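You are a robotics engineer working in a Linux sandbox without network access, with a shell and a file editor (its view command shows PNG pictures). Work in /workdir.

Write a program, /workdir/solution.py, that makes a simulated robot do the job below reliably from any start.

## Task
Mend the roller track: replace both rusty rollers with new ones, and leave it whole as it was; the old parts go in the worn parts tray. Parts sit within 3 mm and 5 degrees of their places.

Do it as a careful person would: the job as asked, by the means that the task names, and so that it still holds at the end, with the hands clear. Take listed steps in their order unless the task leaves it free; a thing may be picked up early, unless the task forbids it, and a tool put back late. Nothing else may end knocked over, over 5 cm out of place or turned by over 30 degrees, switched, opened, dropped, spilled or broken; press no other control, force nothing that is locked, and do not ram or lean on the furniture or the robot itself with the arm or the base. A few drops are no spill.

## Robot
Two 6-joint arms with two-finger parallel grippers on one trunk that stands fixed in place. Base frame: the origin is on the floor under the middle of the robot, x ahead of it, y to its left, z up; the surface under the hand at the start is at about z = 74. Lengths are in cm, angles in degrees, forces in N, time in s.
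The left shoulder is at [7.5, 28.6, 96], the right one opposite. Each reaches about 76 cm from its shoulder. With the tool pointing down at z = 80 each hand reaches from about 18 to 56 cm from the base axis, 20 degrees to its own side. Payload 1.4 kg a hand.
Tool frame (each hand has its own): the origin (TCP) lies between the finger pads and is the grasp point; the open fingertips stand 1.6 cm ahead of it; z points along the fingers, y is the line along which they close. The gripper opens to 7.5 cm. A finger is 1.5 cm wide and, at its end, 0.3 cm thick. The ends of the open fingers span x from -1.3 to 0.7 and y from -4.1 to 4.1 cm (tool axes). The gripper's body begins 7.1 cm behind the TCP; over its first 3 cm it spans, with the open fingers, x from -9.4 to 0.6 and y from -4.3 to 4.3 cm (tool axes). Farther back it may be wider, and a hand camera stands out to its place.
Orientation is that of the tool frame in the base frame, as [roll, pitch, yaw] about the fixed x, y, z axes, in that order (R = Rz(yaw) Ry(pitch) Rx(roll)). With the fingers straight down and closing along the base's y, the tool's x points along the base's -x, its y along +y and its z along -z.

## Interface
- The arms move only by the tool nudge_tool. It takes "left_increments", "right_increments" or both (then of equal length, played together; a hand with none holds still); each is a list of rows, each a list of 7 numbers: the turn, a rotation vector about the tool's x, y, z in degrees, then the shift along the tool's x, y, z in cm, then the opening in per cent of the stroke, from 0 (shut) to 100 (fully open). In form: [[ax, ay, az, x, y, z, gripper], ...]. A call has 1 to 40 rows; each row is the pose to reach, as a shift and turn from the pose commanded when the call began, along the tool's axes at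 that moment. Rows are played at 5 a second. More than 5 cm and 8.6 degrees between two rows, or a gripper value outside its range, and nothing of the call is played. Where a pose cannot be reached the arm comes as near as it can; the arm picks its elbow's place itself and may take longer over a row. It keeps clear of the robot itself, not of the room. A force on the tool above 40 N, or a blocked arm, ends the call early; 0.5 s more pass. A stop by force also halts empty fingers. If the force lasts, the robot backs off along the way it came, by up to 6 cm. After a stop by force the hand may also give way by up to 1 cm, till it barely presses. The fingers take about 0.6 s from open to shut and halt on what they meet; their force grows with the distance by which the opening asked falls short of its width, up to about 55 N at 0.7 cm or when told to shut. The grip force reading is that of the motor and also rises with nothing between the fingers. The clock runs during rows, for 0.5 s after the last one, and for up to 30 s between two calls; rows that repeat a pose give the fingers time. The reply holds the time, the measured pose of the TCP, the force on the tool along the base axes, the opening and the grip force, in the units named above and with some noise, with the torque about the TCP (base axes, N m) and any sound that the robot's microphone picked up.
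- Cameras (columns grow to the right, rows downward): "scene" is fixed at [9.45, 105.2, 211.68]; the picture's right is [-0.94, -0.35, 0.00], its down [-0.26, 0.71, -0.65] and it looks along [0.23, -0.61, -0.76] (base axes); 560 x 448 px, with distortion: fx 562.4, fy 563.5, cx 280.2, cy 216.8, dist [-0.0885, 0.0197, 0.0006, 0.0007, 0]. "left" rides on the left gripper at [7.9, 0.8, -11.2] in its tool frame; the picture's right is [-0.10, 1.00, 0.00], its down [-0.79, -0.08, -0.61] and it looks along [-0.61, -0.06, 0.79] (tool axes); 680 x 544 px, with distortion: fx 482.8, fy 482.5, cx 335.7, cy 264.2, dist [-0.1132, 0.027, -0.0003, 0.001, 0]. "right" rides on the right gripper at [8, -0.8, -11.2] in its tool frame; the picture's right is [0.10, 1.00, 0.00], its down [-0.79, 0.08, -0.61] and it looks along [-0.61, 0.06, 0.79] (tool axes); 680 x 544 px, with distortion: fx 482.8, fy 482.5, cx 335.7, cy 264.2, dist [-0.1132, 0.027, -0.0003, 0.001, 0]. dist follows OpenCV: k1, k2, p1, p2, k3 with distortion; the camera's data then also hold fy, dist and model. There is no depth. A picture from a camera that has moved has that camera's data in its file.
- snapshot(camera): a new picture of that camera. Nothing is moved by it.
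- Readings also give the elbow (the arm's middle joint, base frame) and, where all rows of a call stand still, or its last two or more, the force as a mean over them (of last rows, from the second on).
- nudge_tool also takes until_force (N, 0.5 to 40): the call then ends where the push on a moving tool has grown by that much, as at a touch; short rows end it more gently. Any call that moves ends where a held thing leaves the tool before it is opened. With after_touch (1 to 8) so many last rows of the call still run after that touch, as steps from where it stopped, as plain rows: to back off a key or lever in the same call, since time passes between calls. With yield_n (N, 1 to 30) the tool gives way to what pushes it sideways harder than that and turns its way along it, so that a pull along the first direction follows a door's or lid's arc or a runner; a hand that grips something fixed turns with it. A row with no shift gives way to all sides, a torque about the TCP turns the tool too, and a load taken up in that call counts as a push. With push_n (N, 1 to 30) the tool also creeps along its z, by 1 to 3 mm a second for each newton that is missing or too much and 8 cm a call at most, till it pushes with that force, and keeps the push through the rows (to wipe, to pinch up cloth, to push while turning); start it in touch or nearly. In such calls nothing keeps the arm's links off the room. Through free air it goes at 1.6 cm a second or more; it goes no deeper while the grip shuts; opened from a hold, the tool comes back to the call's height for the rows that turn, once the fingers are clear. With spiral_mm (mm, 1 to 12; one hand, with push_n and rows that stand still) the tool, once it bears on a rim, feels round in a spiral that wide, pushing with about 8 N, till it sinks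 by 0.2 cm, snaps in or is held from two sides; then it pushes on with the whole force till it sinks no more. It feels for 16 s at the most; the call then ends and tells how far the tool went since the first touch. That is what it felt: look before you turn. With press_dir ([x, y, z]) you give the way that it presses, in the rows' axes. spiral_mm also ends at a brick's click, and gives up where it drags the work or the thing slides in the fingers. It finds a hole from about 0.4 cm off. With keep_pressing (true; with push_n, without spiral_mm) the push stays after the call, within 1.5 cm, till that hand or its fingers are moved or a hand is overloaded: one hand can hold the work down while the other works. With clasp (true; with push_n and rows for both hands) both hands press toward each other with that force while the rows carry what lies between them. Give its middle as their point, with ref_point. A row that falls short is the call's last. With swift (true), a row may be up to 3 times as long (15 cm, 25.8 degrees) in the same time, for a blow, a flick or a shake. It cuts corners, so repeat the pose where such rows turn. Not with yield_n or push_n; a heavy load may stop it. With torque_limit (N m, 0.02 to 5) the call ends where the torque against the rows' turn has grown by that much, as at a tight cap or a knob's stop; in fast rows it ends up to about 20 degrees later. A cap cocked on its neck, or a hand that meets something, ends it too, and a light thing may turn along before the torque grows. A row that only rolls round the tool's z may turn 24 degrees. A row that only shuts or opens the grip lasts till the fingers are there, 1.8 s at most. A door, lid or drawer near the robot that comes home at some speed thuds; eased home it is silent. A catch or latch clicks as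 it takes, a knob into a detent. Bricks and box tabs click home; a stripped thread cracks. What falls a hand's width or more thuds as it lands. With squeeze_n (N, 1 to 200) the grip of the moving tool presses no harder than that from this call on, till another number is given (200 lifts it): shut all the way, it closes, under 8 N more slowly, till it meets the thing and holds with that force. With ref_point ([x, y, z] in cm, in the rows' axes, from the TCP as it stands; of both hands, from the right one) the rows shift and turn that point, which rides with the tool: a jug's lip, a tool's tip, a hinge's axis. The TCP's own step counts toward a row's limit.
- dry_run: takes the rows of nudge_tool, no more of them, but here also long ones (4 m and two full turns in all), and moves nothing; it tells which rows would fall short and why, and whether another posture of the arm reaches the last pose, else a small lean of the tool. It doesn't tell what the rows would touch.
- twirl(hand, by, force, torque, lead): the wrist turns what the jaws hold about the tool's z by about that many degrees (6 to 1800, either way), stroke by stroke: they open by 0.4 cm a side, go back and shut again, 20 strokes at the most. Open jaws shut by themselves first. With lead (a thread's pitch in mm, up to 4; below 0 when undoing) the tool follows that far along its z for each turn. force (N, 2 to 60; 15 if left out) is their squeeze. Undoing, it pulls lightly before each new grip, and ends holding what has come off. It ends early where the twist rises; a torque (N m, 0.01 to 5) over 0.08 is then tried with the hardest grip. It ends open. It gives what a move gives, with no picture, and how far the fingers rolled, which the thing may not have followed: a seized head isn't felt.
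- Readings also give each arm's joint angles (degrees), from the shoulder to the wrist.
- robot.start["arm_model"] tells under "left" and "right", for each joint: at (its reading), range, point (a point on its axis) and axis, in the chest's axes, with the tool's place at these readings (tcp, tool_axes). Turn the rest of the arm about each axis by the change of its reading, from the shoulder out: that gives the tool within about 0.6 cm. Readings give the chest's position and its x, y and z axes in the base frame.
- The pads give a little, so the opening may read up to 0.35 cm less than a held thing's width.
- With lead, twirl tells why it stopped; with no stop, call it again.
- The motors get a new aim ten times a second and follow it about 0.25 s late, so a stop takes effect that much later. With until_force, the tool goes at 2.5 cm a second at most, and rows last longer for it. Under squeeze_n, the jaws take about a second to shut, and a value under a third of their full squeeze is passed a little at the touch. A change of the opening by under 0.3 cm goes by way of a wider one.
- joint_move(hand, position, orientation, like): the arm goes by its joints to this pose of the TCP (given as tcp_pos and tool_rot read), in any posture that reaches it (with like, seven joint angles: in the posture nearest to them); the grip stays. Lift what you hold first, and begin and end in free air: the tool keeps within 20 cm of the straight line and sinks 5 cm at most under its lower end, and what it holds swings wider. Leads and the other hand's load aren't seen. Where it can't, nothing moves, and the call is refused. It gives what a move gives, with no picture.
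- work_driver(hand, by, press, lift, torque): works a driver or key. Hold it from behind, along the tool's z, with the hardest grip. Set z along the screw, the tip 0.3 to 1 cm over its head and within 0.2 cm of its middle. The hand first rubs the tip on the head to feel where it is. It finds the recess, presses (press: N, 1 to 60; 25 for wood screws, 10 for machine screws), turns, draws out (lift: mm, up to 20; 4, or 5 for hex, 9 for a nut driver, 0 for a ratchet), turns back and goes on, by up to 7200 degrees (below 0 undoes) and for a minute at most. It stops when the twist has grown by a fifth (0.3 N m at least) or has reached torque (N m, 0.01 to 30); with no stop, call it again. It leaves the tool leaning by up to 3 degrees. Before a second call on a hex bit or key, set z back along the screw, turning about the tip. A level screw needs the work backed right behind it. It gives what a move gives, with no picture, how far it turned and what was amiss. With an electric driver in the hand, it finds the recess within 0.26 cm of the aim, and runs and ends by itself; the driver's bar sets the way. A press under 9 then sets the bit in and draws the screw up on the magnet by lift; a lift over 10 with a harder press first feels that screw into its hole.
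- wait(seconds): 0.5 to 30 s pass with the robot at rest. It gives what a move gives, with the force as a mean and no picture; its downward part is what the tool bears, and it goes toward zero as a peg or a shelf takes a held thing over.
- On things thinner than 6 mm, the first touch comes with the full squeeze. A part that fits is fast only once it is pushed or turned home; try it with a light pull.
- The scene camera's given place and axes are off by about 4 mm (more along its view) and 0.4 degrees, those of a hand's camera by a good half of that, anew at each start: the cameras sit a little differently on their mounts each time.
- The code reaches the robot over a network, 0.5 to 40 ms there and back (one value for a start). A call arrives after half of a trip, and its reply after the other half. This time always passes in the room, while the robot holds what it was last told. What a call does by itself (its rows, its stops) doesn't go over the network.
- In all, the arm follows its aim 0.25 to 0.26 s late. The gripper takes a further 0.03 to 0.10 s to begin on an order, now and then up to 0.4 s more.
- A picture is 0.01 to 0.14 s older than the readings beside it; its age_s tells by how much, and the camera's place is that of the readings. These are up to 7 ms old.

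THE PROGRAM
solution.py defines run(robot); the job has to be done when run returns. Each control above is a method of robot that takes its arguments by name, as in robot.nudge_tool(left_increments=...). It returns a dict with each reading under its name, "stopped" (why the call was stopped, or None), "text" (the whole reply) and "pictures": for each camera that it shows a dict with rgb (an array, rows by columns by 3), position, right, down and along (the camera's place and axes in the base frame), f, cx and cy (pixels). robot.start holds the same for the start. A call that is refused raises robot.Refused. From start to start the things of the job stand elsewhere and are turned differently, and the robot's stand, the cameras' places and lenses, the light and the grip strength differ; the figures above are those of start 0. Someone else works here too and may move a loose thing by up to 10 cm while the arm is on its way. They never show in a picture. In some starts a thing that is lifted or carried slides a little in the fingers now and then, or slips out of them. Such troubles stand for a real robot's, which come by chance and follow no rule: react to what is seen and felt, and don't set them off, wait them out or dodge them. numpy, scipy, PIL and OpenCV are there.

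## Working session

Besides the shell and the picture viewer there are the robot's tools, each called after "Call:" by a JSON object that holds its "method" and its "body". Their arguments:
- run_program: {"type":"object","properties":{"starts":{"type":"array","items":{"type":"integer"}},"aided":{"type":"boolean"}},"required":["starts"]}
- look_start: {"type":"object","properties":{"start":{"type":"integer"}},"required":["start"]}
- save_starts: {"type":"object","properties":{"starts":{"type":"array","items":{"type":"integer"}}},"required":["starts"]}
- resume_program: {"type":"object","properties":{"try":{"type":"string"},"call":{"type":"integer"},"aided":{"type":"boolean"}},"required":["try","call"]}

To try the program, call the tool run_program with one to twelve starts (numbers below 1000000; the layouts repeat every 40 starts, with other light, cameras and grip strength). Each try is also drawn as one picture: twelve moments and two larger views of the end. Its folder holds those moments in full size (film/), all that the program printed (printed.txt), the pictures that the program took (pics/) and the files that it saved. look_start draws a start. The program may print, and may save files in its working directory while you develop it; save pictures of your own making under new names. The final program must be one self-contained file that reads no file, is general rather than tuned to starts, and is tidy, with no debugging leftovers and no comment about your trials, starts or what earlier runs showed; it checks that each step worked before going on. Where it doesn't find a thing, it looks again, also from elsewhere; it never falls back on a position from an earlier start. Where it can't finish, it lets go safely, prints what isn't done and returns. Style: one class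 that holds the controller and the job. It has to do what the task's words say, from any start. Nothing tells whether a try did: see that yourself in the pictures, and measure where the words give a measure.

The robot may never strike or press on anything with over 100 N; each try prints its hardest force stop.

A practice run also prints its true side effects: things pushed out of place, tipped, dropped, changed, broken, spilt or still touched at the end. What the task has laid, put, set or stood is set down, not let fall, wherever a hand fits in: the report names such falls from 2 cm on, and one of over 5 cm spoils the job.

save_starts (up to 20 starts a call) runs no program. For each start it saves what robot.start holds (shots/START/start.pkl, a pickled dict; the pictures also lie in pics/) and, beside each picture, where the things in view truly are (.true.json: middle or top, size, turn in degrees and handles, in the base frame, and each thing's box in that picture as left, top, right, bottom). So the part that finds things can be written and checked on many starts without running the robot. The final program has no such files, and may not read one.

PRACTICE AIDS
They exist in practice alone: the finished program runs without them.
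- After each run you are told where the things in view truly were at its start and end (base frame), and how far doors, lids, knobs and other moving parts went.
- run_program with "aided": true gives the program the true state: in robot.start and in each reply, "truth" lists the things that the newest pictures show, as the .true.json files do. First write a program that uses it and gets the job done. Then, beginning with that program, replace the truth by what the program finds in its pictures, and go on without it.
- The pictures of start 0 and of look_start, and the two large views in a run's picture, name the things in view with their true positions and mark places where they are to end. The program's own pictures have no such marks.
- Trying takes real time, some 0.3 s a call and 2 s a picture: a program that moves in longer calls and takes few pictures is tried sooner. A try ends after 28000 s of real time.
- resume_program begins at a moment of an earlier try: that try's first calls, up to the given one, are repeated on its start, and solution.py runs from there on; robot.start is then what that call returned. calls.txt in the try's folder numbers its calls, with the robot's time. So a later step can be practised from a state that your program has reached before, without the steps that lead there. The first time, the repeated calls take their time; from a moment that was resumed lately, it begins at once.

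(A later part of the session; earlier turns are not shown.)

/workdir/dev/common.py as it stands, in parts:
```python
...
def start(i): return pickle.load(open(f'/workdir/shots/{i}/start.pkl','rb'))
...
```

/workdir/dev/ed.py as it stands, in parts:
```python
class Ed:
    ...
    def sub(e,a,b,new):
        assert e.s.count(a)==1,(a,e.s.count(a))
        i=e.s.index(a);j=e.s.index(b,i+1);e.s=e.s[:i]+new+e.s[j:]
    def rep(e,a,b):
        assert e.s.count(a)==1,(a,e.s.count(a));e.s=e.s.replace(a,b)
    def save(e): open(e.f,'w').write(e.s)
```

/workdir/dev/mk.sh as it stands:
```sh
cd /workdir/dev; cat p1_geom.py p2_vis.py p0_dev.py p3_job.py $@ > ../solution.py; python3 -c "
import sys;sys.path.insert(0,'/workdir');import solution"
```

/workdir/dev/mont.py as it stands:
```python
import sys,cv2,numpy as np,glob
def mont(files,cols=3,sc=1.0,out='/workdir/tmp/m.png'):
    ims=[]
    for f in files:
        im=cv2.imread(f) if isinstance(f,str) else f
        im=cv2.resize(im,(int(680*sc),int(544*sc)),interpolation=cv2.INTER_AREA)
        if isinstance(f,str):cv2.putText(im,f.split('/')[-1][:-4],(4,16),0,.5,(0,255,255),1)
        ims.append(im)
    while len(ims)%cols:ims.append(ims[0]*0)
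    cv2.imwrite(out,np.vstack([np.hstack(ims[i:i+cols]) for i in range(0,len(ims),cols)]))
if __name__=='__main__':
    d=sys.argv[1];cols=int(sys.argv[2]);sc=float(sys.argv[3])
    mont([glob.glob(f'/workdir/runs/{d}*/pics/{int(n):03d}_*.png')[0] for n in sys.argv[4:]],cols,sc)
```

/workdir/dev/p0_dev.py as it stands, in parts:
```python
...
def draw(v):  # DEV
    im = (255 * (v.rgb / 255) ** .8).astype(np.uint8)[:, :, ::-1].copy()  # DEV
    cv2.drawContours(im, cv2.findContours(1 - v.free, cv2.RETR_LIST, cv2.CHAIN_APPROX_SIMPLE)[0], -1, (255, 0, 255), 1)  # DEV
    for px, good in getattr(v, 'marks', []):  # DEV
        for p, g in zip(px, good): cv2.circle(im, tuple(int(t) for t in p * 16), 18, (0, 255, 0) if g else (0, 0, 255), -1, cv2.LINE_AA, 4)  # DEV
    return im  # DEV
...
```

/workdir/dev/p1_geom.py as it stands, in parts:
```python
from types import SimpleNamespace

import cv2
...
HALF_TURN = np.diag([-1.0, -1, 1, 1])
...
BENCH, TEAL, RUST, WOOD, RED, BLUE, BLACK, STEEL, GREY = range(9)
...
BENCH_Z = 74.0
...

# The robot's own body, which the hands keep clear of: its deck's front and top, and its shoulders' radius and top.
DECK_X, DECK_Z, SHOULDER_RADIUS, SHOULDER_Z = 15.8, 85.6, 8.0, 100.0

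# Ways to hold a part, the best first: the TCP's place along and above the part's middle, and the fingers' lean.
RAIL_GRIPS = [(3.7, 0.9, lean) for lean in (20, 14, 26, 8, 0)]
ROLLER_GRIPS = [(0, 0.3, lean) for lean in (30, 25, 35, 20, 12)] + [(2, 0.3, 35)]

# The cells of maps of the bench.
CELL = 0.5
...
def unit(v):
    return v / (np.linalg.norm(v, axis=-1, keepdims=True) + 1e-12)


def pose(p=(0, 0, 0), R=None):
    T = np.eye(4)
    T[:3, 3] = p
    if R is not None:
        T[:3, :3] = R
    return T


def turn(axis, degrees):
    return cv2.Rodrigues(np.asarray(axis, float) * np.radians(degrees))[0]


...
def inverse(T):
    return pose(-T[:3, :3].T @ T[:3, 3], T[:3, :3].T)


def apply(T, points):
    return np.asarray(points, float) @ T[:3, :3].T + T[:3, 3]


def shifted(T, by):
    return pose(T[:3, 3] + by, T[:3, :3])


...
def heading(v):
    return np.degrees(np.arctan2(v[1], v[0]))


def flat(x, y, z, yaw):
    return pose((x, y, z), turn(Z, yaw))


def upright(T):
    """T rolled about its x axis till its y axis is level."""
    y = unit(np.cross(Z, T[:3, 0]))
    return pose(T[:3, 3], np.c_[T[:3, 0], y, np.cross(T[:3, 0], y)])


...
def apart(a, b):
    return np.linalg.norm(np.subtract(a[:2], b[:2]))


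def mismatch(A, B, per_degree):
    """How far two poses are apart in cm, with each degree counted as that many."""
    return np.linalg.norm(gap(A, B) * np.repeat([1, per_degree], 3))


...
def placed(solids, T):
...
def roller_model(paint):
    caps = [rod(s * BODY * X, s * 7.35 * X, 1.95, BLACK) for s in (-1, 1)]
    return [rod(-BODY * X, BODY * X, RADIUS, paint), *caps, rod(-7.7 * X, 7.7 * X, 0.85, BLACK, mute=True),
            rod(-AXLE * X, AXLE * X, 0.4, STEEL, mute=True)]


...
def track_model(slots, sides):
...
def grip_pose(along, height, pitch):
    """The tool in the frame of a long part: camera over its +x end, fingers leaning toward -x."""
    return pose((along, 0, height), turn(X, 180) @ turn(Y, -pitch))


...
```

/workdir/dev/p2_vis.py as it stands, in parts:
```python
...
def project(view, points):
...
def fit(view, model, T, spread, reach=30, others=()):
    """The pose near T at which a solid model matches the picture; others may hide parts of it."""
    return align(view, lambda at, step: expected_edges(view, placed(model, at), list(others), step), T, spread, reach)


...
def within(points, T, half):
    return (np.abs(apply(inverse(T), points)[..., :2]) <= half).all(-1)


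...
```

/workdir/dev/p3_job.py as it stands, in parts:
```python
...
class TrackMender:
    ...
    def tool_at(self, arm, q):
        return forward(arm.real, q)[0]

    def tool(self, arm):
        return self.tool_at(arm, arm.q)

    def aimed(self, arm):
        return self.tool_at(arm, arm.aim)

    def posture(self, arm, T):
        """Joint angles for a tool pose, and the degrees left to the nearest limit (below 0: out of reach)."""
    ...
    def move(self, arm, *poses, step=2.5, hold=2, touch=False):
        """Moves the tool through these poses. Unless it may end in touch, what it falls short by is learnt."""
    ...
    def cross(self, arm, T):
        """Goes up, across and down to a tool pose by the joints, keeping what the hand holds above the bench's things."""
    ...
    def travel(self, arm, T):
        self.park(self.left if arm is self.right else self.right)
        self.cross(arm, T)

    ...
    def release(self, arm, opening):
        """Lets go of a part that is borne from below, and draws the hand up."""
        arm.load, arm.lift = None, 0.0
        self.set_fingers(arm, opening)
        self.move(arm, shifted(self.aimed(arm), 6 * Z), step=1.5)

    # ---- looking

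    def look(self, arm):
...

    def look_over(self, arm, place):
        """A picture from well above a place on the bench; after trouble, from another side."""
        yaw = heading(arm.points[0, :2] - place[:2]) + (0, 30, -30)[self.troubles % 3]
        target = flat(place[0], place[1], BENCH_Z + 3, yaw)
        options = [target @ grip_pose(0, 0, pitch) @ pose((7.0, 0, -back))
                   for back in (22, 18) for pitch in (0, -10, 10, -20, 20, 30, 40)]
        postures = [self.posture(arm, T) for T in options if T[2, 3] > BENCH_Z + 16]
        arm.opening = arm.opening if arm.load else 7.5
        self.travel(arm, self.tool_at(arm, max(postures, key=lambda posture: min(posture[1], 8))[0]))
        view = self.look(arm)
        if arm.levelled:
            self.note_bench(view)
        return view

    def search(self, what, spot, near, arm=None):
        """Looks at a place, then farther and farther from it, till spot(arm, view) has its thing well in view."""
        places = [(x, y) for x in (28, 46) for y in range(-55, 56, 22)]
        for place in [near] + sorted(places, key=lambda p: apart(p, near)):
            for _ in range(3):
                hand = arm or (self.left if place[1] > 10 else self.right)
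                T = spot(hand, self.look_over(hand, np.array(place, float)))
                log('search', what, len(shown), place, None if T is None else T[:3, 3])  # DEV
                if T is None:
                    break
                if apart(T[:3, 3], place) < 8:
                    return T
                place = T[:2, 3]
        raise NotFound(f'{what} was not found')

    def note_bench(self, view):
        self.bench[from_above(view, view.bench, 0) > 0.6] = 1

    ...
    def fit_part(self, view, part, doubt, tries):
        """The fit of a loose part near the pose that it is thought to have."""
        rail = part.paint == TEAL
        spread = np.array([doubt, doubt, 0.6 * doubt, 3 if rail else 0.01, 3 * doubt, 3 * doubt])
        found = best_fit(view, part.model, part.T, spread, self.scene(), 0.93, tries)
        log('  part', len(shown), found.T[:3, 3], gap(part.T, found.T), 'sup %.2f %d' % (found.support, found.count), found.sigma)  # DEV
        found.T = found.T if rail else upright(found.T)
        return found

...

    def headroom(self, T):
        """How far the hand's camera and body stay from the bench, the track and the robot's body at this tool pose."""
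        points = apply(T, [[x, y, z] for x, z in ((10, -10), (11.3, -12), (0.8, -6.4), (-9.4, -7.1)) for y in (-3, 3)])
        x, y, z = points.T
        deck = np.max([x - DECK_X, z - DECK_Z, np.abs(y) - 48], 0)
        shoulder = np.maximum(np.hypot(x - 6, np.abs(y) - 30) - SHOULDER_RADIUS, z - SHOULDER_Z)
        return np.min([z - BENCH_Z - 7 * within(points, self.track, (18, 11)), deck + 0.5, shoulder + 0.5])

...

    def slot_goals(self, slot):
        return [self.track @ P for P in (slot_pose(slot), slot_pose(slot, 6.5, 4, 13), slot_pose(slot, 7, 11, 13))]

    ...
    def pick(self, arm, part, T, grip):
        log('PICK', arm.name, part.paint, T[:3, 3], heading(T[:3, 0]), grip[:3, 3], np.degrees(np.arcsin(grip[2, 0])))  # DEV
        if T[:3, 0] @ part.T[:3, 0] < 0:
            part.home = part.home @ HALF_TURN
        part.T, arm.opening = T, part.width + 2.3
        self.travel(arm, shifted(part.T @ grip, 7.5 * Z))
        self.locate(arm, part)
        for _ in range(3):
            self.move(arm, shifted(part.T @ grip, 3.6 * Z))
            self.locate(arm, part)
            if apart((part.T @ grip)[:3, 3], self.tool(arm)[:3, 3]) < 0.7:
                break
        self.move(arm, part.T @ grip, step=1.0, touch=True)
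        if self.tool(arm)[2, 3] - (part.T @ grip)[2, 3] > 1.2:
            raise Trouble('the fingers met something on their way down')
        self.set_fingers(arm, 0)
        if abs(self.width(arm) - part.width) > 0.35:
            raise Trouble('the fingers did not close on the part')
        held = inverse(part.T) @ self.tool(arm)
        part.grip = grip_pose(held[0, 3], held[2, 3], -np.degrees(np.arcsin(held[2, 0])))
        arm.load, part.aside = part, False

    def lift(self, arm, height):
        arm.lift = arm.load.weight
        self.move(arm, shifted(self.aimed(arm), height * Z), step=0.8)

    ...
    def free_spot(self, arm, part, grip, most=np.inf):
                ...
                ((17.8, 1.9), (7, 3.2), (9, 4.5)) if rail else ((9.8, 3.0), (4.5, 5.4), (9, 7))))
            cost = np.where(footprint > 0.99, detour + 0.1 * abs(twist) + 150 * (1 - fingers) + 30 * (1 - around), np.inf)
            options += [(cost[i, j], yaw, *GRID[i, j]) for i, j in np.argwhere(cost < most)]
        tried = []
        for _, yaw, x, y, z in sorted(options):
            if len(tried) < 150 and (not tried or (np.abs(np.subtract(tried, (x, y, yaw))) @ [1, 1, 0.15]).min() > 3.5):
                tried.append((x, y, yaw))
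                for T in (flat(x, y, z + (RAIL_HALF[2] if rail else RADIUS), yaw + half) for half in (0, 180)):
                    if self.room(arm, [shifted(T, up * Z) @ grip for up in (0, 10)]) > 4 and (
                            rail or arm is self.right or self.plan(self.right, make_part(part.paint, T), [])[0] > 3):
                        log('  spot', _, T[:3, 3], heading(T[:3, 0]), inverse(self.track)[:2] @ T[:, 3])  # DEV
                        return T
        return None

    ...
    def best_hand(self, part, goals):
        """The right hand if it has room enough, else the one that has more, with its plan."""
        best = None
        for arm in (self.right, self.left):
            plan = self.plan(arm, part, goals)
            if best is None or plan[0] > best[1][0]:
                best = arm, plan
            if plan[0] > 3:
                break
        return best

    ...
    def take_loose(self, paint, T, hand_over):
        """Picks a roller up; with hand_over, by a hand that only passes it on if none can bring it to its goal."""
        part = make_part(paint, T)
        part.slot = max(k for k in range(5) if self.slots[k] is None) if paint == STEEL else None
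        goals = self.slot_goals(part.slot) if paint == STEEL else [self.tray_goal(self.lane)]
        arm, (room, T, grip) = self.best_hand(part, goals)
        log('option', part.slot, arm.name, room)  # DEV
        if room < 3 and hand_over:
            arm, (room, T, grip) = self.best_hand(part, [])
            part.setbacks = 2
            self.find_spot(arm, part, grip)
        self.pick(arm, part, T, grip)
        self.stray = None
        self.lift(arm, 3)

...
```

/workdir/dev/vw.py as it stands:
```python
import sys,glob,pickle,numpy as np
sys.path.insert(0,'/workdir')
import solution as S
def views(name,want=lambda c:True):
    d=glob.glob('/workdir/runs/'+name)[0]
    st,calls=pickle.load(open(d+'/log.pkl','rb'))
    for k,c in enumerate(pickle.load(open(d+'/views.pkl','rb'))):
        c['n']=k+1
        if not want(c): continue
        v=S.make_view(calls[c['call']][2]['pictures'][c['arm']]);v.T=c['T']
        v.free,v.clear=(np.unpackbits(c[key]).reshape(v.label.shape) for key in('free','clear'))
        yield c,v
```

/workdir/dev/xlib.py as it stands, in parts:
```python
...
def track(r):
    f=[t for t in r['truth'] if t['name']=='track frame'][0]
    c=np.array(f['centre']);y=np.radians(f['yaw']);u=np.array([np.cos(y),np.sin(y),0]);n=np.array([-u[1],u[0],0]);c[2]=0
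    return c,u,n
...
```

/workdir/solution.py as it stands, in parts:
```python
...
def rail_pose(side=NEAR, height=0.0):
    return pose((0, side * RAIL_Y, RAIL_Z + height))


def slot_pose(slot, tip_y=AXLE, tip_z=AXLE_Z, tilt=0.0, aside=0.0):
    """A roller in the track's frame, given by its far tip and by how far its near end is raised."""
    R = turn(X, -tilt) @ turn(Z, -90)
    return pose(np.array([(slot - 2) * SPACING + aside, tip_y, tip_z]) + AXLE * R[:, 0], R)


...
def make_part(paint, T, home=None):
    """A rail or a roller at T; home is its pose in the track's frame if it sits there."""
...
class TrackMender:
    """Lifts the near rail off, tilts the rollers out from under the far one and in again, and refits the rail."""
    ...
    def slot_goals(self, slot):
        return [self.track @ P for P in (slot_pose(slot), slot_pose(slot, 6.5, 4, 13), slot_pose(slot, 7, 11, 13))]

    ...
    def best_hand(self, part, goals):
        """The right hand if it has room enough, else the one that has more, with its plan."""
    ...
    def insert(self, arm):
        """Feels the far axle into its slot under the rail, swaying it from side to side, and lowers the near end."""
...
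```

```bash
cd /workdir/dev; cp p3_job.py p3_013.py; cp p1_geom.py p1_013.py; cp p2_vis.py p2_013.py; cat > e36.py <<'E'
from ed import Ed
g=Ed('p1_geom.py')
g.rep("from types import SimpleNamespace\n","from itertools import product\nfrom types import SimpleNamespace\n")
g.rep("""# The robot's own body, which the hands keep clear of: its deck's front and top, and its shoulders' radius and top.
DECK_X, DECK_Z, SHOULDER_RADIUS, SHOULDER_Z = 15.8, 85.6, 8.0, 100.0
""","""# The robot's own body, which the hands keep clear of: its deck's front edge and height, its shoulders' radius and top.
DECK_X, DECK_Z, SHOULDER_RADIUS, SHOULDER_Z = 17.9, 85.7, 7.2, 102.6
""")
g.rep("""ROLLER_GRIPS = [(0, 0.3, lean) for lean in (30, 25, 35, 20, 12)] + [(2, 0.3, 35)]
""","""ROLLER_GRIPS = [(0, 0.3, lean) for lean in (30, 25, 35, 20, 12)] + [(2, 0.3, 35)]
SIDE_GRIPS = [(0, 0.7, lean) for lean in (20, 12, 28)]
""")
g.rep('''def upright(T):
    """T rolled about its x axis till its y axis is level."""
    y = unit(np.cross(Z, T[:3, 0]))
    return pose(T[:3, 3], np.c_[T[:3, 0], y, np.cross(T[:3, 0], y)])
''','''def above(T, height):
    """A tool pose moved as nearly straight up as it can be without moving across the fingers."""
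    return shifted(T, height * unit(Z - T[:3, 1] * T[2, 1]))
''')
g.save()
e=Ed('p3_job.py')
e.sub("    def look_over(self, arm, place):","    def search(self",'''    def look_over(self, arm, place):
        """A picture from well above a place on the bench, past the robot's deck; after trouble, from another side."""
        toward = heading(arm.points[0, :2] - place[:2]) + (0, 30, -30)[self.troubles % 3]
        target, options = np.r_[place[:2], BENCH_Z + 3], []
        for yaw, back, pitch in product((0, 30, -30, 60, -60, 90, -90), (22, 18), (0, -10, 10, -20, 20, 30, 40)):
            T = flat(*target, toward + yaw) @ grip_pose(0, 0, pitch) @ pose((7.0, 0, -back))
            sight = (T @ arm.real.lens)[:3, 3] - target
            hidden = max(0, DECK_X + 1 - target[0] - sight[0] * (DECK_Z - target[2]) / sight[2])
            if T[2, 3] > BENCH_Z + 16:
                options.append((min(self.room(arm, [T], 7.5), 8) - 2 * hidden - 0.04 * abs(yaw), T))
            if options[-1][0] >= 8 - 0.04 * abs(yaw):
                break
        arm.opening = arm.opening if arm.load else 7.5
        self.travel(arm, self.tool_at(arm, self.posture(arm, max(options, key=lambda option: option[0])[1])[0]))
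        view = self.look(arm)
        if arm.levelled:
            self.note_bench(view)
        return view

''')
e.rep("""        found.T = found.T if rail else upright(found.T)
""","")
e.sub("    def headroom(self, T):","    def slot_goals",'''    def headroom(self, T, opening):
        """How far the hand stays from the bench, the track and the robot's body at this tool pose."""
        bulk = apply(T, [[x, y, z] for x, z in ((10, -10), (11.3, -12), (0.8, -6.4), (-9.4, -7.1)) for y in (-3, 3)])
        over_track = 0 if self.track is None else within(bulk, self.track, (18, 11))
        half = opening / 2
        side = np.array([[0, half + 0.3, 1], [0, half + 1.2, -2.5], [0, half + 2.3, -6], [9.1, 0, -11.9],
                         [-5.9, 3.8, -4.1], [-7.1, 5.7, -7.5], [-1.3, 5.8, -9]])
        x, y, z = apply(T, np.vstack([side, side * [1, -1, 1]])).T
        deck = np.hypot(np.maximum(x - DECK_X, 0), z - DECK_Z) - 1
        shoulder = np.maximum(np.hypot(x - 6, np.abs(y) - 30) - SHOULDER_RADIUS, z - SHOULDER_Z)
        return min((bulk[:, 2] - BENCH_Z - 7 * over_track).min(), deck.min() + 0.3, shoulder.min())

    def room(self, arm, tools, opening, rise=0):
        """How much the hand has to spare, in degrees of a joint, at these tool poses and up to rise above the first."""
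        way = [above(tools[0], up) for up in np.arange(0, rise, 1.5)] + [above(tools[0], rise)]
        if any(mismatch(T, blocked, 0.3) < 2 for T in way + tools for blocked in arm.blocked):
            return -5
        return min([self.posture(arm, T)[1] for T in way[-1:] * (rise > 0) + tools]
                   + [6 * self.headroom(T, opening) for T in way + tools])

    def plan(self, arm, part, goals):
        """The best way for this hand to hold a part so as to reach it and its goals: (merit, part's pose, grip).

        A loose roller that lies close to the robot's deck is taken from the side.
        """
        rail, options = part.paint == TEAL, []
        ways = [np.eye(4)] + [HALF_TURN] * (rail or not part.seated)
        rolls = [0] + [33, -33] * (not rail and not part.seated and part.T[0, 3] < DECK_X + 10)
        for way, roll in product(ways, rolls):
            T = part.T @ way @ pose(R=turn(X, roll))
            for k, grip in enumerate(RAIL_GRIPS if rail else SIDE_GRIPS if roll else ROLLER_GRIPS):
                stops = [P @ grip_pose(*grip) for P in [T] + [G @ way if rail else G for G in goals]]
                room = self.room(arm, stops, self.span(part, T), 8)
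                options.append((min(room, 12) - 0.7 * k - 0.05 * abs(roll), T, grip_pose(*grip)))
                if room > 12:
                    break
        return max(options, key=lambda option: option[0])

    def span(self, part, T):
        """How wide the fingers open for a part at this pose; less wide when they come from the side."""
        return part.width + 2.3 - 1.6 * abs(T[2, 1])

''')
e.rep("""        part.T, arm.opening = T, part.width + 2.3
        self.travel(arm, shifted(part.T @ grip, 7.5 * Z))""","""        part.T, arm.opening = T, self.span(part, T)
        self.travel(arm, above(part.T @ grip, 7.5))""")
e.rep("self.move(arm, shifted(part.T @ grip, 3.6 * Z))","self.move(arm, above(part.T @ grip, 3.6))")
e.rep("if apart((part.T @ grip)[:3, 3], self.tool(arm)[:3, 3]) < 0.7:","if apart(above(part.T @ grip, 3.6)[:3, 3], self.tool(arm)[:3, 3]) < 0.7:")
e.rep("""        self.move(arm, shifted(self.aimed(arm), height * Z), step=0.8)""","""        free = shifted(self.aimed(arm), 1.2 * Z)
        self.move(arm, free, above(free, height - 1.2), step=0.8)""")
e.rep("self.lift(arm, 3)","self.lift(arm, 5)")
e.rep("""                self.move(arm, shifted(self.aimed(arm), 6 * Z), step=1.5)

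    def attempt""","""                self.move(arm, above(self.aimed(arm), 6), step=1.5)

    def attempt""")
e.rep("if self.room(arm, [shifted(T, up * Z) @ grip for up in (0, 10)]) > 4 and (","if self.room(arm, [T @ grip], part.width + 1.4, 10) > 4 and (")
e.save()
E
python3 e36.py && sh mk.sh && cat ed.py && grep -n upright ../solution.py
```

```text
class Ed:
    def __init__(e,f): e.f=f;e.s=open(f).read()
    def sub(e,a,b,new):
        assert e.s.count(a)==1,(a,e.s.count(a))
        i=e.s.index(a);j=e.s.index(b,i+1);e.s=e.s[:i]+new+e.s[j:]
    def rep(e,a,b):
        assert e.s.count(a)==1,(a,e.s.count(a));e.s=e.s.replace(a,b)
    def save(e): open(e.f,'w').write(e.s)
```

```bash
cd /workdir/dev; cat > t32.py <<'E'
import sys,glob,pickle,json,time,numpy as np
sys.path.insert(0,'/workdir')
import solution as S
S.log=lambda *a:None
from types import SimpleNamespace as N
for n in [38,30,18,4,17,2,8,9,16,11,32,14,3]:
    st=pickle.load(open(f'/workdir/shots/{n}/start.pkl','rb'))
    tr=json.load(open(glob.glob(f'/workdir/shots/{n}/pics/*scene*.true.json')[0]))['things']
    f=[t for t in tr if t['name']=='track frame'][0]
    m=S.TrackMender(N(start=st));m.track=S.flat(*f['centre'][:2],74,f['yaw']);m.slots=[7,None,7,None,7]
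    o=''
    t0=time.time()
    for t in tr:
        if t['name']=='track roller' and t['centre'][2]<77.3:
            part=S.make_part(S.STEEL,S.flat(*t['centre'],t['yaw']+90))
            for goals in (m.slot_goals(1),[]):
                arm,(room,T,g)=m.best_hand(part,goals)
                o+=' | %s %.1f roll %.0f lean %.0f'%(arm.name[0],room,np.degrees(np.arcsin(T[2,1])),-np.degrees(np.arcsin(g[2,0])))
    part=S.make_part(S.TEAL,m.track@S.rail_pose(),S.rail_pose())
    arm,(room,T,g)=m.best_hand(part,[]);o+=' || rail %s %.1f lean %.0f'%(arm.name[0],room,-np.degrees(np.arcsin(g[2,0])))
    for s in(1,3):
        part=S.make_part(S.RUST,m.track@S.slot_pose(s),S.slot_pose(s))
        room,T,g=m.plan(m.right,part,m.slot_goals(s));o+=' R %.1f lean %.0f'%(room,-np.degrees(np.arcsin(g[2,0])))
    print(n,o,'%.1fs'%(time.time()-t0))
def trav(arm,T): print('  look',arm.name,T[:3,3].round(0),'cam',(T@arm.real.lens)[:3,3].round(0),'yaw',round(S.heading(T[:3,0])),'room',round(m.room(arm,[T],7.5),1))
m.travel=trav;m.look=lambda arm:None
for p in [(20,33),(26,33),(36,28),(22,10),(20,-5),(22,-30),(28,55),(46,55),(55,0),(70,0),(60,-55)]:
    t0=time.time();print(p,end='');m.look_over(m.left if p[1]>10 else m.right,np.array(p,float));
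E
python3 t32.py
```

```text
Traceback (most recent call last):
  File "/workdir/dev/t32.py", line 17, in <module>
    arm,(room,T,g)=m.best_hand(part,goals)
                   ~~~~~~~~~~~^^^^^^^^^^^^
  File "/workdir/solution.py", line 1153, in best_hand
    plan = self.plan(arm, part, goals)
  File "/workdir/solution.py", line 1023, in plan
    rolls = [0] + [33, -33] * (not rail and not part.seated and part.T[0, 3] < DECK_X + 10)
                  ~~~~~~~~~~^~~~~~~~~~~~~~~~~~~~~~~~~~~~~~~~~~~~~~~~~~~~~~~~~~~~~~~~~~~~~~~
TypeError: can't multiply sequence by non-int of type 'numpy.bool'
```

```bash
cd /workdir/dev; python3 - <<'E'
from ed import Ed
e=Ed('p3_job.py')
e.rep("rolls = [0] + [33, -33] * (not rail and not part.seated and part.T[0, 3] < DECK_X + 10)","rolls = (0,) if rail or part.seated or part.T[0, 3] > DECK_X + 10 else (0, 33, -33)")
e.save()
E
sh mk.sh; python3 t32.py
```

```text
38  | l 4.4 roll 33 lean 20 | l 4.4 roll 33 lean 20 | l 7.1 roll -33 lean 12 | l 9.0 roll 0 lean 20 || rail l 2.4 lean 20 R 7.3 lean 12 R 9.2 lean 12 1.7s
30  | l 10.3 roll 33 lean 20 | l 10.3 roll 33 lean 20 | r 5.1 roll 0 lean 30 | r 5.1 roll 0 lean 30 || rail r 12.0 lean 20 R 12.0 lean 30 R 12.0 lean 30 1.0s
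18  | l 9.0 roll -33 lean 12 | l 9.2 roll -33 lean 20 | l 9.2 roll 0 lean 12 | l 12.0 roll 0 lean 30 || rail l 3.0 lean 20 R 9.2 lean 12 R 7.8 lean 12 1.2s
4  | r 3.6 roll 0 lean 30 | r 3.6 roll 0 lean 30 | r 12.0 roll 0 lean 30 | r 12.0 roll 0 lean 30 || rail r 12.0 lean 20 R 12.0 lean 30 R 12.0 lean 30 0.7s
17  | l 10.3 roll 33 lean 20 | l 10.3 roll 33 lean 20 | l 12.0 roll 0 lean 30 | l 12.0 roll 0 lean 30 || rail r 12.0 lean 20 R 12.0 lean 30 R 12.0 lean 30 1.1s
2  | l 9.2 roll 0 lean 12 | l 9.2 roll 0 lean 12 | l 12.0 roll 0 lean 30 | l 12.0 roll 0 lean 30 || rail r 11.9 lean 20 R 11.7 lean 30 R 10.6 lean 25 0.7s
8  | l 9.0 roll 0 lean 12 | l 9.2 roll 0 lean 12 | l 12.0 roll 0 lean 30 | l 12.0 roll 0 lean 30 || rail r 12.0 lean 20 R 12.0 lean 30 R 12.0 lean 30 0.7s
9  | l 8.2 roll 0 lean 12 | l 8.2 roll 0 lean 12 | l 12.0 roll 0 lean 30 | l 12.0 roll 0 lean 30 || rail r 12.0 lean 20 R 12.0 lean 30 R 12.0 lean 30 0.7s
16  | r 11.3 roll 0 lean 25 | r 11.3 roll 0 lean 25 | l 12.0 roll 0 lean 30 | l 12.0 roll 0 lean 30 || rail r 12.0 lean 20 R 11.5 lean 30 R 12.0 lean 30 0.6s
11  | r 11.3 roll 0 lean 25 | r 11.3 roll 0 lean 25 | r 9.1 roll 0 lean 25 | r 9.1 roll 0 lean 25 || rail r 12.0 lean 20 R 12.0 lean 30 R 12.0 lean 30 0.5s
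32  | r 9.9 roll 0 lean 35 | r 10.6 roll 0 lean 35 | l 12.0 roll 0 lean 30 | l 12.0 roll 0 lean 30 || rail r 12.0 lean 20 R 12.0 lean 30 R 12.0 lean 30 0.5s
14  | l 12.0 roll 0 lean 30 | l 12.0 roll 0 lean 30 | l 12.0 roll 0 lean 30 | l 12.0 roll 0 lean 30 || rail r 12.0 lean 20 R 8.0 lean 35 R 12.0 lean 30 1.0s
3  | l -9.8 roll 0 lean 35 | l 12.0 roll 0 lean 30 | l -9.8 roll 0 lean 35 | l 12.0 roll 0 lean 30 || rail r 12.0 lean 20 R 12.0 lean 30 R 12.0 lean 30 0.9s
(20, 33)  look left [21. 26. 95.] cam [ 22.  18. 106.] yaw -78 room 8.5
(26, 33)  look left [19. 32. 95.] cam [ 11.  32. 106.] yaw -172 room 14.4
(36, 28)  look left [29. 28. 99.] cam [ 21.  30. 110.] yaw 176 room 9.5
(22, 10)  look right [18.  0. 97.] cam [ 15.  -9. 107.] yaw -112 room 20.0
(20, -5)  look right [ 20. -12.  99.] cam [ 21. -20. 110.] yaw -89 room 8.4
(22, -30)  look right [ 18. -30.  96.] cam [ 12. -31. 109.] yaw 180 room 6.2
(28, 55)  look left [23. 50. 99.] cam [ 17.  44. 110.] yaw -131 room 9.0
(46, 55)  look left [37. 49. 97.] cam [ 28.  45. 107.] yaw -148 room 18.3
(55, 0)  look right [43. -7. 95.] cam [ 33. -14. 103.] yaw -149 room 30.6
(70, 0)  look right [55. -7. 93.] cam [ 43. -13.  98.] yaw -155 room 39.7
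(60, -55)  look right [ 47. -49.  95.] cam [ 36. -45. 103.] yaw 155 room 27.9
```

```bash
cd /workdir/dev; python3 - <<'E'
from ed import Ed
e=Ed('p3_job.py')
e.rep("if best is None or plan[0] > best[1][0]:","if best is None or plan[0] > best[1][0] + 1.5:")
e.save()
from mont import mont
mont(['/workdir/runs/013_start31/v%03d.jpg'%n for n in(29,30,31)]+['/workdir/runs/013_start37/v%03d.jpg'%n for n in(19,20,21)],3,0.9)
E
sh mk.sh; grep -n -A45 DROP /workdir/runs/013_start31/dev.txt | cut -c1-170
```

```text
146:DROP [ 5.73 -2.62  8.53]
147-STOPPED 192.8 [ 46.85 -15.03  82.82] [ 6.45 -2.08  8.82] 7 injected
148-TROUBLE the right arm stopped: injected
149-  move r t 195.7 at [ 46.85 -15.08  88.84] off [ 0.   -0.05  0.02  0.1   0.09  0.03] F [0.1, -0.2, -1.1] w 1.5
150-  move r t 199.7 at [ 40.19 -23.19  97.5 ] off [ 0.08  0.11  0.05  0.1  -0.09 -0.09] F [1.2, 0.4, 0.0] w 7.5
151-  part 29 [58.28  3.01 76.37] [-1.22  0.01 -0.23  1.04  1.96 -2.43] sup 0.44 16 [0.1  0.86 0.6  0.01 3.18 2.71]
152-  part 29 [ 48.13 -13.81  76.13] [ 0.63 -0.31 -0.47  3.21  2.89  4.57] sup 0.54 68 [0.02 0.08 0.11 0.01 1.93 1.31]
153-  part 29 [32.11 50.88 74.97] [ 0.11  0.88 -1.63  0.97 -0.03  0.87] sup 0.25 37 [1.05 0.15 0.37 0.01 0.72 1.11]
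154-  part 29 [32.01 62.25 76.27] [-0.49 -0.25 -0.33  0.21 -0.02 -2.81] sup 0.24 22 [1.12 0.17 0.37 0.01 0.9  0.88]
155-  part 29 [31.85 54.94 73.99] [-0.15 -0.56 -2.61  5.6  -0.2   2.45] sup 0.26 38 [1.05 0.21 0.37 0.01 1.26 1.56]
156-  part 29 [ 58.04 -12.43  76.81] [ 1.04 -0.93  0.21 -0.24 -0.46  0.04] sup 0.11 3 [0.48 0.7  0.68 0.01 3.73 3.69]
157-  part 29 [34.69 67.63 76.84] [ 0.19  0.13  0.24 -1.24  0.5  -4.45] sup 0.21 23 [1.08 0.44 0.35 0.01 0.85 0.93]
158-  part 29 [54.69  5.57 76.31] [-0.31  0.07 -0.29  0.5   0.94 -0.8 ] sup 0.70 7 [0.53 0.78 0.56 0.01 2.46 3.15]
159-  part 29 [29.87 39.88 79.92] [-2.13  0.88 -1.08  1.36 -0.06 -0.69] sup 0.39 32 [1.11 0.11 0.41 0.01 1.22 0.52]
160-  part 29 [57.39  0.62 78.53] [ 1.39  2.62 -2.47  2.19  4.39  7.01] sup 0.70 121 [0.04 0.19 0.15 0.01 0.67 0.89]
161-  part 29 [ 51.68 -10.91  78.47] [ 1.18  1.59 -2.53 -0.4  -0.77  0.29] sup 0.62 68 [0.04 0.2  0.22 0.01 1.52 1.38]
162-  part 29 [34.43 43.89 80.61] [ 1.93 -0.61 -0.39 -0.59  0.09  3.  ] sup 0.20 17 [1.09 0.16 0.38 0.01 0.96 0.63]
163-  part 29 [32.66 49.1  80.95] [-0.34 -0.4  -0.05  6.8  -0.71 -2.1 ] sup 0.32 31 [1.11 0.14 0.35 0.01 0.63 0.62]
164-  part 29 [32.77 55.75 80.08] [-0.73  1.25 -0.92 -0.72  0.01 -2.86] sup 0.26 18 [1.15 0.12 0.34 0.01 0.75 1.18]
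165-  part 29 [ 47.25 -14.31  80.03] [ 2.25  1.19 -0.97 -5.57 -5.93 -3.53] sup 0.43 61 [0.02 0.09 0.12 0.01 0.8  0.6 ]
166-  part 29 [39.38 63.81 83.11] [ 0.38  0.81  2.11 -2.76  1.12 -2.99] sup 0.29 41 [1.06 0.38 0.28 0.01 0.62 0.76]
167-  part 29 [32.56 64.37 81.03] [-1.44  1.87  0.03 -0.6   0.04 -3.03] sup 0.36 31 [1.19 0.15 0.32 0.01 0.99 0.55]
168-  part 29 [31.9  46.7  78.81] [-0.1   0.7   0.61 -2.18 -0.75  2.48] sup 0.30 39 [0.75 0.2  0.57 0.01 0.82 1.48]
169-  part 29 [32.75 45.09 77.84] [ 0.75 -0.91 -0.36  0.15  0.26  0.77] sup 0.27 17 [1.16 0.48 0.41 0.01 3.29 3.65]
170-  part 29 [31.46 52.33 77.25] [-0.54  0.83 -0.95  3.46 -2.11  5.91] sup 0.31 41 [0.76 0.1  0.58 0.01 1.44 0.63]
171-  part 29 [31.2  52.84 77.2 ] [-0.8   1.34 -1.   -0.03  0.22  0.6 ] sup 0.16 13 [1.26 0.14 0.16 0.01 1.25 0.99]
172-  part 29 [ 48.14 -14.    77.85] [ 1.14  0.5  -0.35  4.6   2.36  3.84] sup 0.49 72 [0.04 0.11 0.16 0.01 1.08 0.75]
173-  part 29 [ 47.29 -14.65  78.84] [ 0.29 -0.15  0.64 -1.62 -0.47  2.05] sup 0.59 52 [0.08 0.27 0.35 0.01 0.99 0.74]
174-  part 29 [35.01 61.55 77.26] [ 0.01 -1.45 -0.94 -2.45  0.72  1.23] sup 0.21 31 [0.73 0.4  0.52 0.01 0.71 0.79]
175-  part 29 [34.69 64.3  77.85] [-0.31  1.3  -0.35 -2.78  0.77 -1.54] sup 0.30 26 [1.18 0.69 0.14 0.01 1.12 3.57]
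176-  part 29 [32.59 54.84 77.34] [ 0.09 -1.66 -0.86 12.83 -1.4   0.14] sup 0.38 53 [0.76 0.14 0.57 0.01 0.94 0.69]
177-  part 29 [32.72 56.01 77.76] [ 0.22 -0.49 -0.44  1.17 -0.19 -0.19] sup 0.18 10 [1.29 0.46 0.27 0.01 2.12 3.45]
178-  part 29 [69.52 46.46 78.77] [ 2.02  1.46  0.57 -0.65  0.52 -0.69] sup 0.35 44 [0.72 0.17 0.63 0.01 2.27 1.52]
179-  part 29 [69.94 43.73 77.89] [ 2.44 -1.27 -0.31 -0.65  0.75  1.29] sup 0.33 39 [1.07 0.11 0.1  0.01 0.74 0.71]
180-  part 29 [ 58.73 -11.89  79.16] [ 1.73  1.11  0.96 -0.62 -0.94 -0.39] sup 0.33 34 [0.2  0.27 0.25 0.01 1.17 0.83]
181-  part 29 [ 60.28 -13.86  78.19] [ 3.28 -0.86 -0.01  0.5   0.12 -1.12] sup 0.40 22 [0.07 0.19 0.24 0.01 2.61 1.96]
182-search a stray roller 29 [ 47.   -15.08] None
183-  move r t 207.6 at [ 39.92 -19.78  97.28] off [-0.    0.04 -0.17 -0.12  0.44  0.24] F [-1.4, -1.2, -0.3] w 7.5
184-  part 30 [58.37  3.89 76.19] [-0.63  0.39 -0.41 -0.08 -0.17 -0.15] sup 0.86 32 [0.08 0.83 0.6  0.01 2.03 2.77]
185-  part 30 [25.27 62.11 76.59] [ 1.77 -0.39 -0.01  1.75  0.05  7.89] sup 0.38 33 [1.14 0.18 0.34 0.01 0.83 0.72]
186-  part 30 [24.55 53.02 74.65] [ 0.55 -1.98 -1.95  3.65  0.11 -2.7 ] sup 0.27 38 [1.03 0.15 0.37 0.01 1.04 1.05]
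187-  part 30 [ 48.12 -13.55  75.73] [ 0.62 -0.05 -0.87  4.6   4.77  4.59] sup 0.60 77 [0.02 0.12 0.19 0.01 1.67 1.04]
188-  part 30 [23.45 50.36 75.22] [-0.05  0.86 -1.38 -0.06  0.02  1.77] sup 0.32 40 [0.95 0.19 0.36 0.01 0.61 0.91]
189-  part 30 [62.36 51.53 74.87] [ 1.36 -2.47 -1.73  1.43 -0.44  2.88] sup 0.28 48 [1.03 0.06 0.35 0.01 0.6  0.62]
190-  part 30 [26.96 66.69 76.05] [ 2.46 -0.81 -0.55  1.2  -0.2   0.16] sup 0.25 16 [1.12 0.33 0.35 0.01 1.12 1.07]
191-  part 30 [68.09 46.73 75.69] [ 1.59 -1.77 -0.91 -2.94  2.32  3.84] sup 0.34 58 [0.95 0.21 0.33 0.01 0.86 0.62]
```

View /workdir/tmp/m.png

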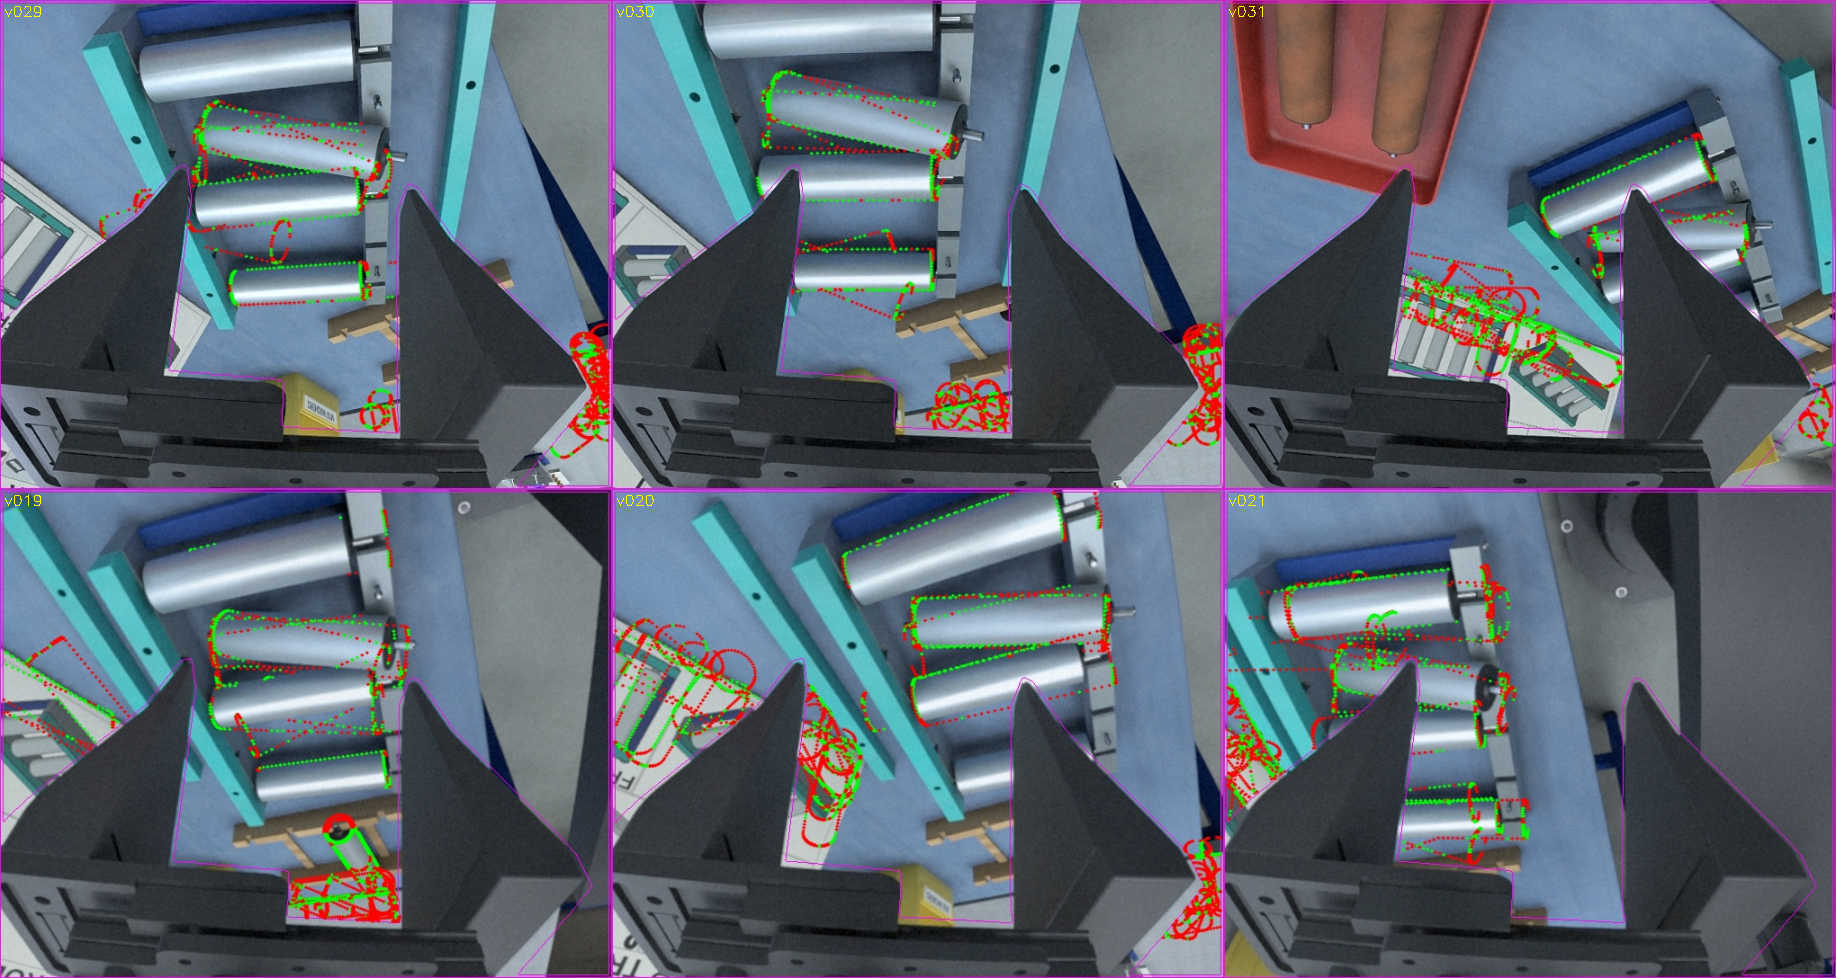

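```bash
cd /workdir/dev; cat > t33.py <<'E'
import sys,time,numpy as np,cv2
from vw import views,S
from mont import mont
S.log=lambda *a:None
ims=[]
for run,ns in(('013_start31',(29,30,31)),('013_start37',(19,20,21))):
  for c,v in views(run,lambda c:c['n'] in ns):
    sc=S.placed(S.track_model(c['slots'],c['rails']),c['track'])
    rng=np.random.default_rng(0);fits=[]
    t0=time.time()
    for k in range(60):
        T=c['track']@S.pose((6.6+rng.normal(0,1),rng.normal(-1,1.5),4.5+rng.normal(0,.5)),S.turn(S.Z,-90+rng.normal(0,12))@S.turn(S.Y,-rng.uniform(10,30)))
        v.marks=[]
        f=S.fit(v,S.roller_model(7),T,np.array([1.3,1.3,.8,.01,4,4]),32,sc);f.marks=v.marks;fits.append(f)
    fits.sort(key=S.merit,reverse=True)
    for f in fits[:3]:
        P=S.inverse(c['track'])@f.T
        print(run,c['n'],S.apply(P,[-9.1*S.X,9.1*S.X]).ravel().round(1),'yaw %.0f tilt %.0f'%(S.heading(P[:3,0]),np.degrees(np.arcsin(P[2,0]))),'%.2f %d'%(f.support,f.count),f.sigma[:3],'%.1fs'%(time.time()-t0))
    v.marks=fits[0].marks;im=S.draw(v)
    p=S.project(v,fits[0].T[:3,3]).astype(int);x0=np.clip(p[0]-170,0,340);y0=np.clip(p[1]-136,0,272)
    ims.append(im[y0:y0+272,x0:x0+340])
mont(ims,3,0.9)
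E
python3 t33.py
```

```text
013_start31 29 [  6.6   6.5   1.1   6.4 -10.5   7.6] yaw -91 tilt 21 0.96 150 [0.05 0.08 0.1 ] 2.7s
013_start31 29 [  6.6   6.5   1.1   6.4 -10.5   7.6] yaw -90 tilt 21 0.96 150 [0.05 0.07 0.1 ] 2.7s
013_start31 29 [  6.6   6.5   1.1   6.4 -10.5   7.6] yaw -91 tilt 21 0.96 150 [0.03 0.08 0.1 ] 2.7s
013_start31 30 [  6.4   6.3   1.1   6.3 -10.7   7.7] yaw -90 tilt 21 0.98 154 [0.06 0.06 0.09] 2.6s
013_start31 30 [  6.4   6.3   1.1   6.3 -10.7   7.6] yaw -90 tilt 21 0.98 154 [0.05 0.06 0.09] 2.6s
013_start31 30 [  6.3   6.3   1.1   6.3 -10.7   7.7] yaw -90 tilt 21 0.98 154 [0.05 0.06 0.09] 2.6s
013_start31 31 [  6.7   6.6   1.    6.5 -10.3   7.5] yaw -91 tilt 21 0.92 100 [0.06 0.15 0.12] 2.5s
013_start31 31 [  6.7   6.7   1.    6.4 -10.3   7.5] yaw -91 tilt 21 0.92 100 [0.04 0.15 0.13] 2.5s
013_start31 31 [  6.7   6.6   1.    6.5 -10.4   7.5] yaw -91 tilt 21 0.92 100 [0.05 0.15 0.13] 2.5s
013_start37 19 [  6.5   5.9   1.    6.4 -11.1   7.6] yaw -90 tilt 21 0.96 152 [0.05 0.08 0.1 ] 2.6s
013_start37 19 [  6.5   5.9   1.    6.4 -11.1   7.6] yaw -90 tilt 21 0.96 152 [0.06 0.07 0.1 ] 2.6s
013_start37 19 [  6.5   5.9   1.    6.4 -11.1   7.6] yaw -90 tilt 21 0.96 152 [0.04 0.08 0.1 ] 2.6s
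013_start37 20 [  6.9   6.    0.9   6.4 -11.    7.4] yaw -92 tilt 21 0.75 119 [0.04 0.08 0.1 ] 2.7s
013_start37 20 [  5.7   6.2   1.1   5.7 -11.1   6.7] yaw -90 tilt 18 0.57 91 [0.04 0.09 0.12] 2.7s
013_start37 20 [  6.6   6.2   1.2   6.6 -11.    7.4] yaw -90 tilt 20 0.55 88 [0.02 0.07 0.1 ] 2.7s
013_start37 21 [  6.5   5.8   0.8   6.4 -11.1   7.5] yaw -90 tilt 21 0.92 147 [0.12 0.09 0.11] 2.6s
013_start37 21 [  6.5   5.8   0.8   6.4 -11.1   7.4] yaw -90 tilt 21 0.92 147 [0.12 0.09 0.12] 2.6s
013_start37 21 [  6.5   5.8   0.8   6.4 -11.1   7.4] yaw -90 tilt 21 0.92 147 [0.11 0.09 0.13] 2.6s
```

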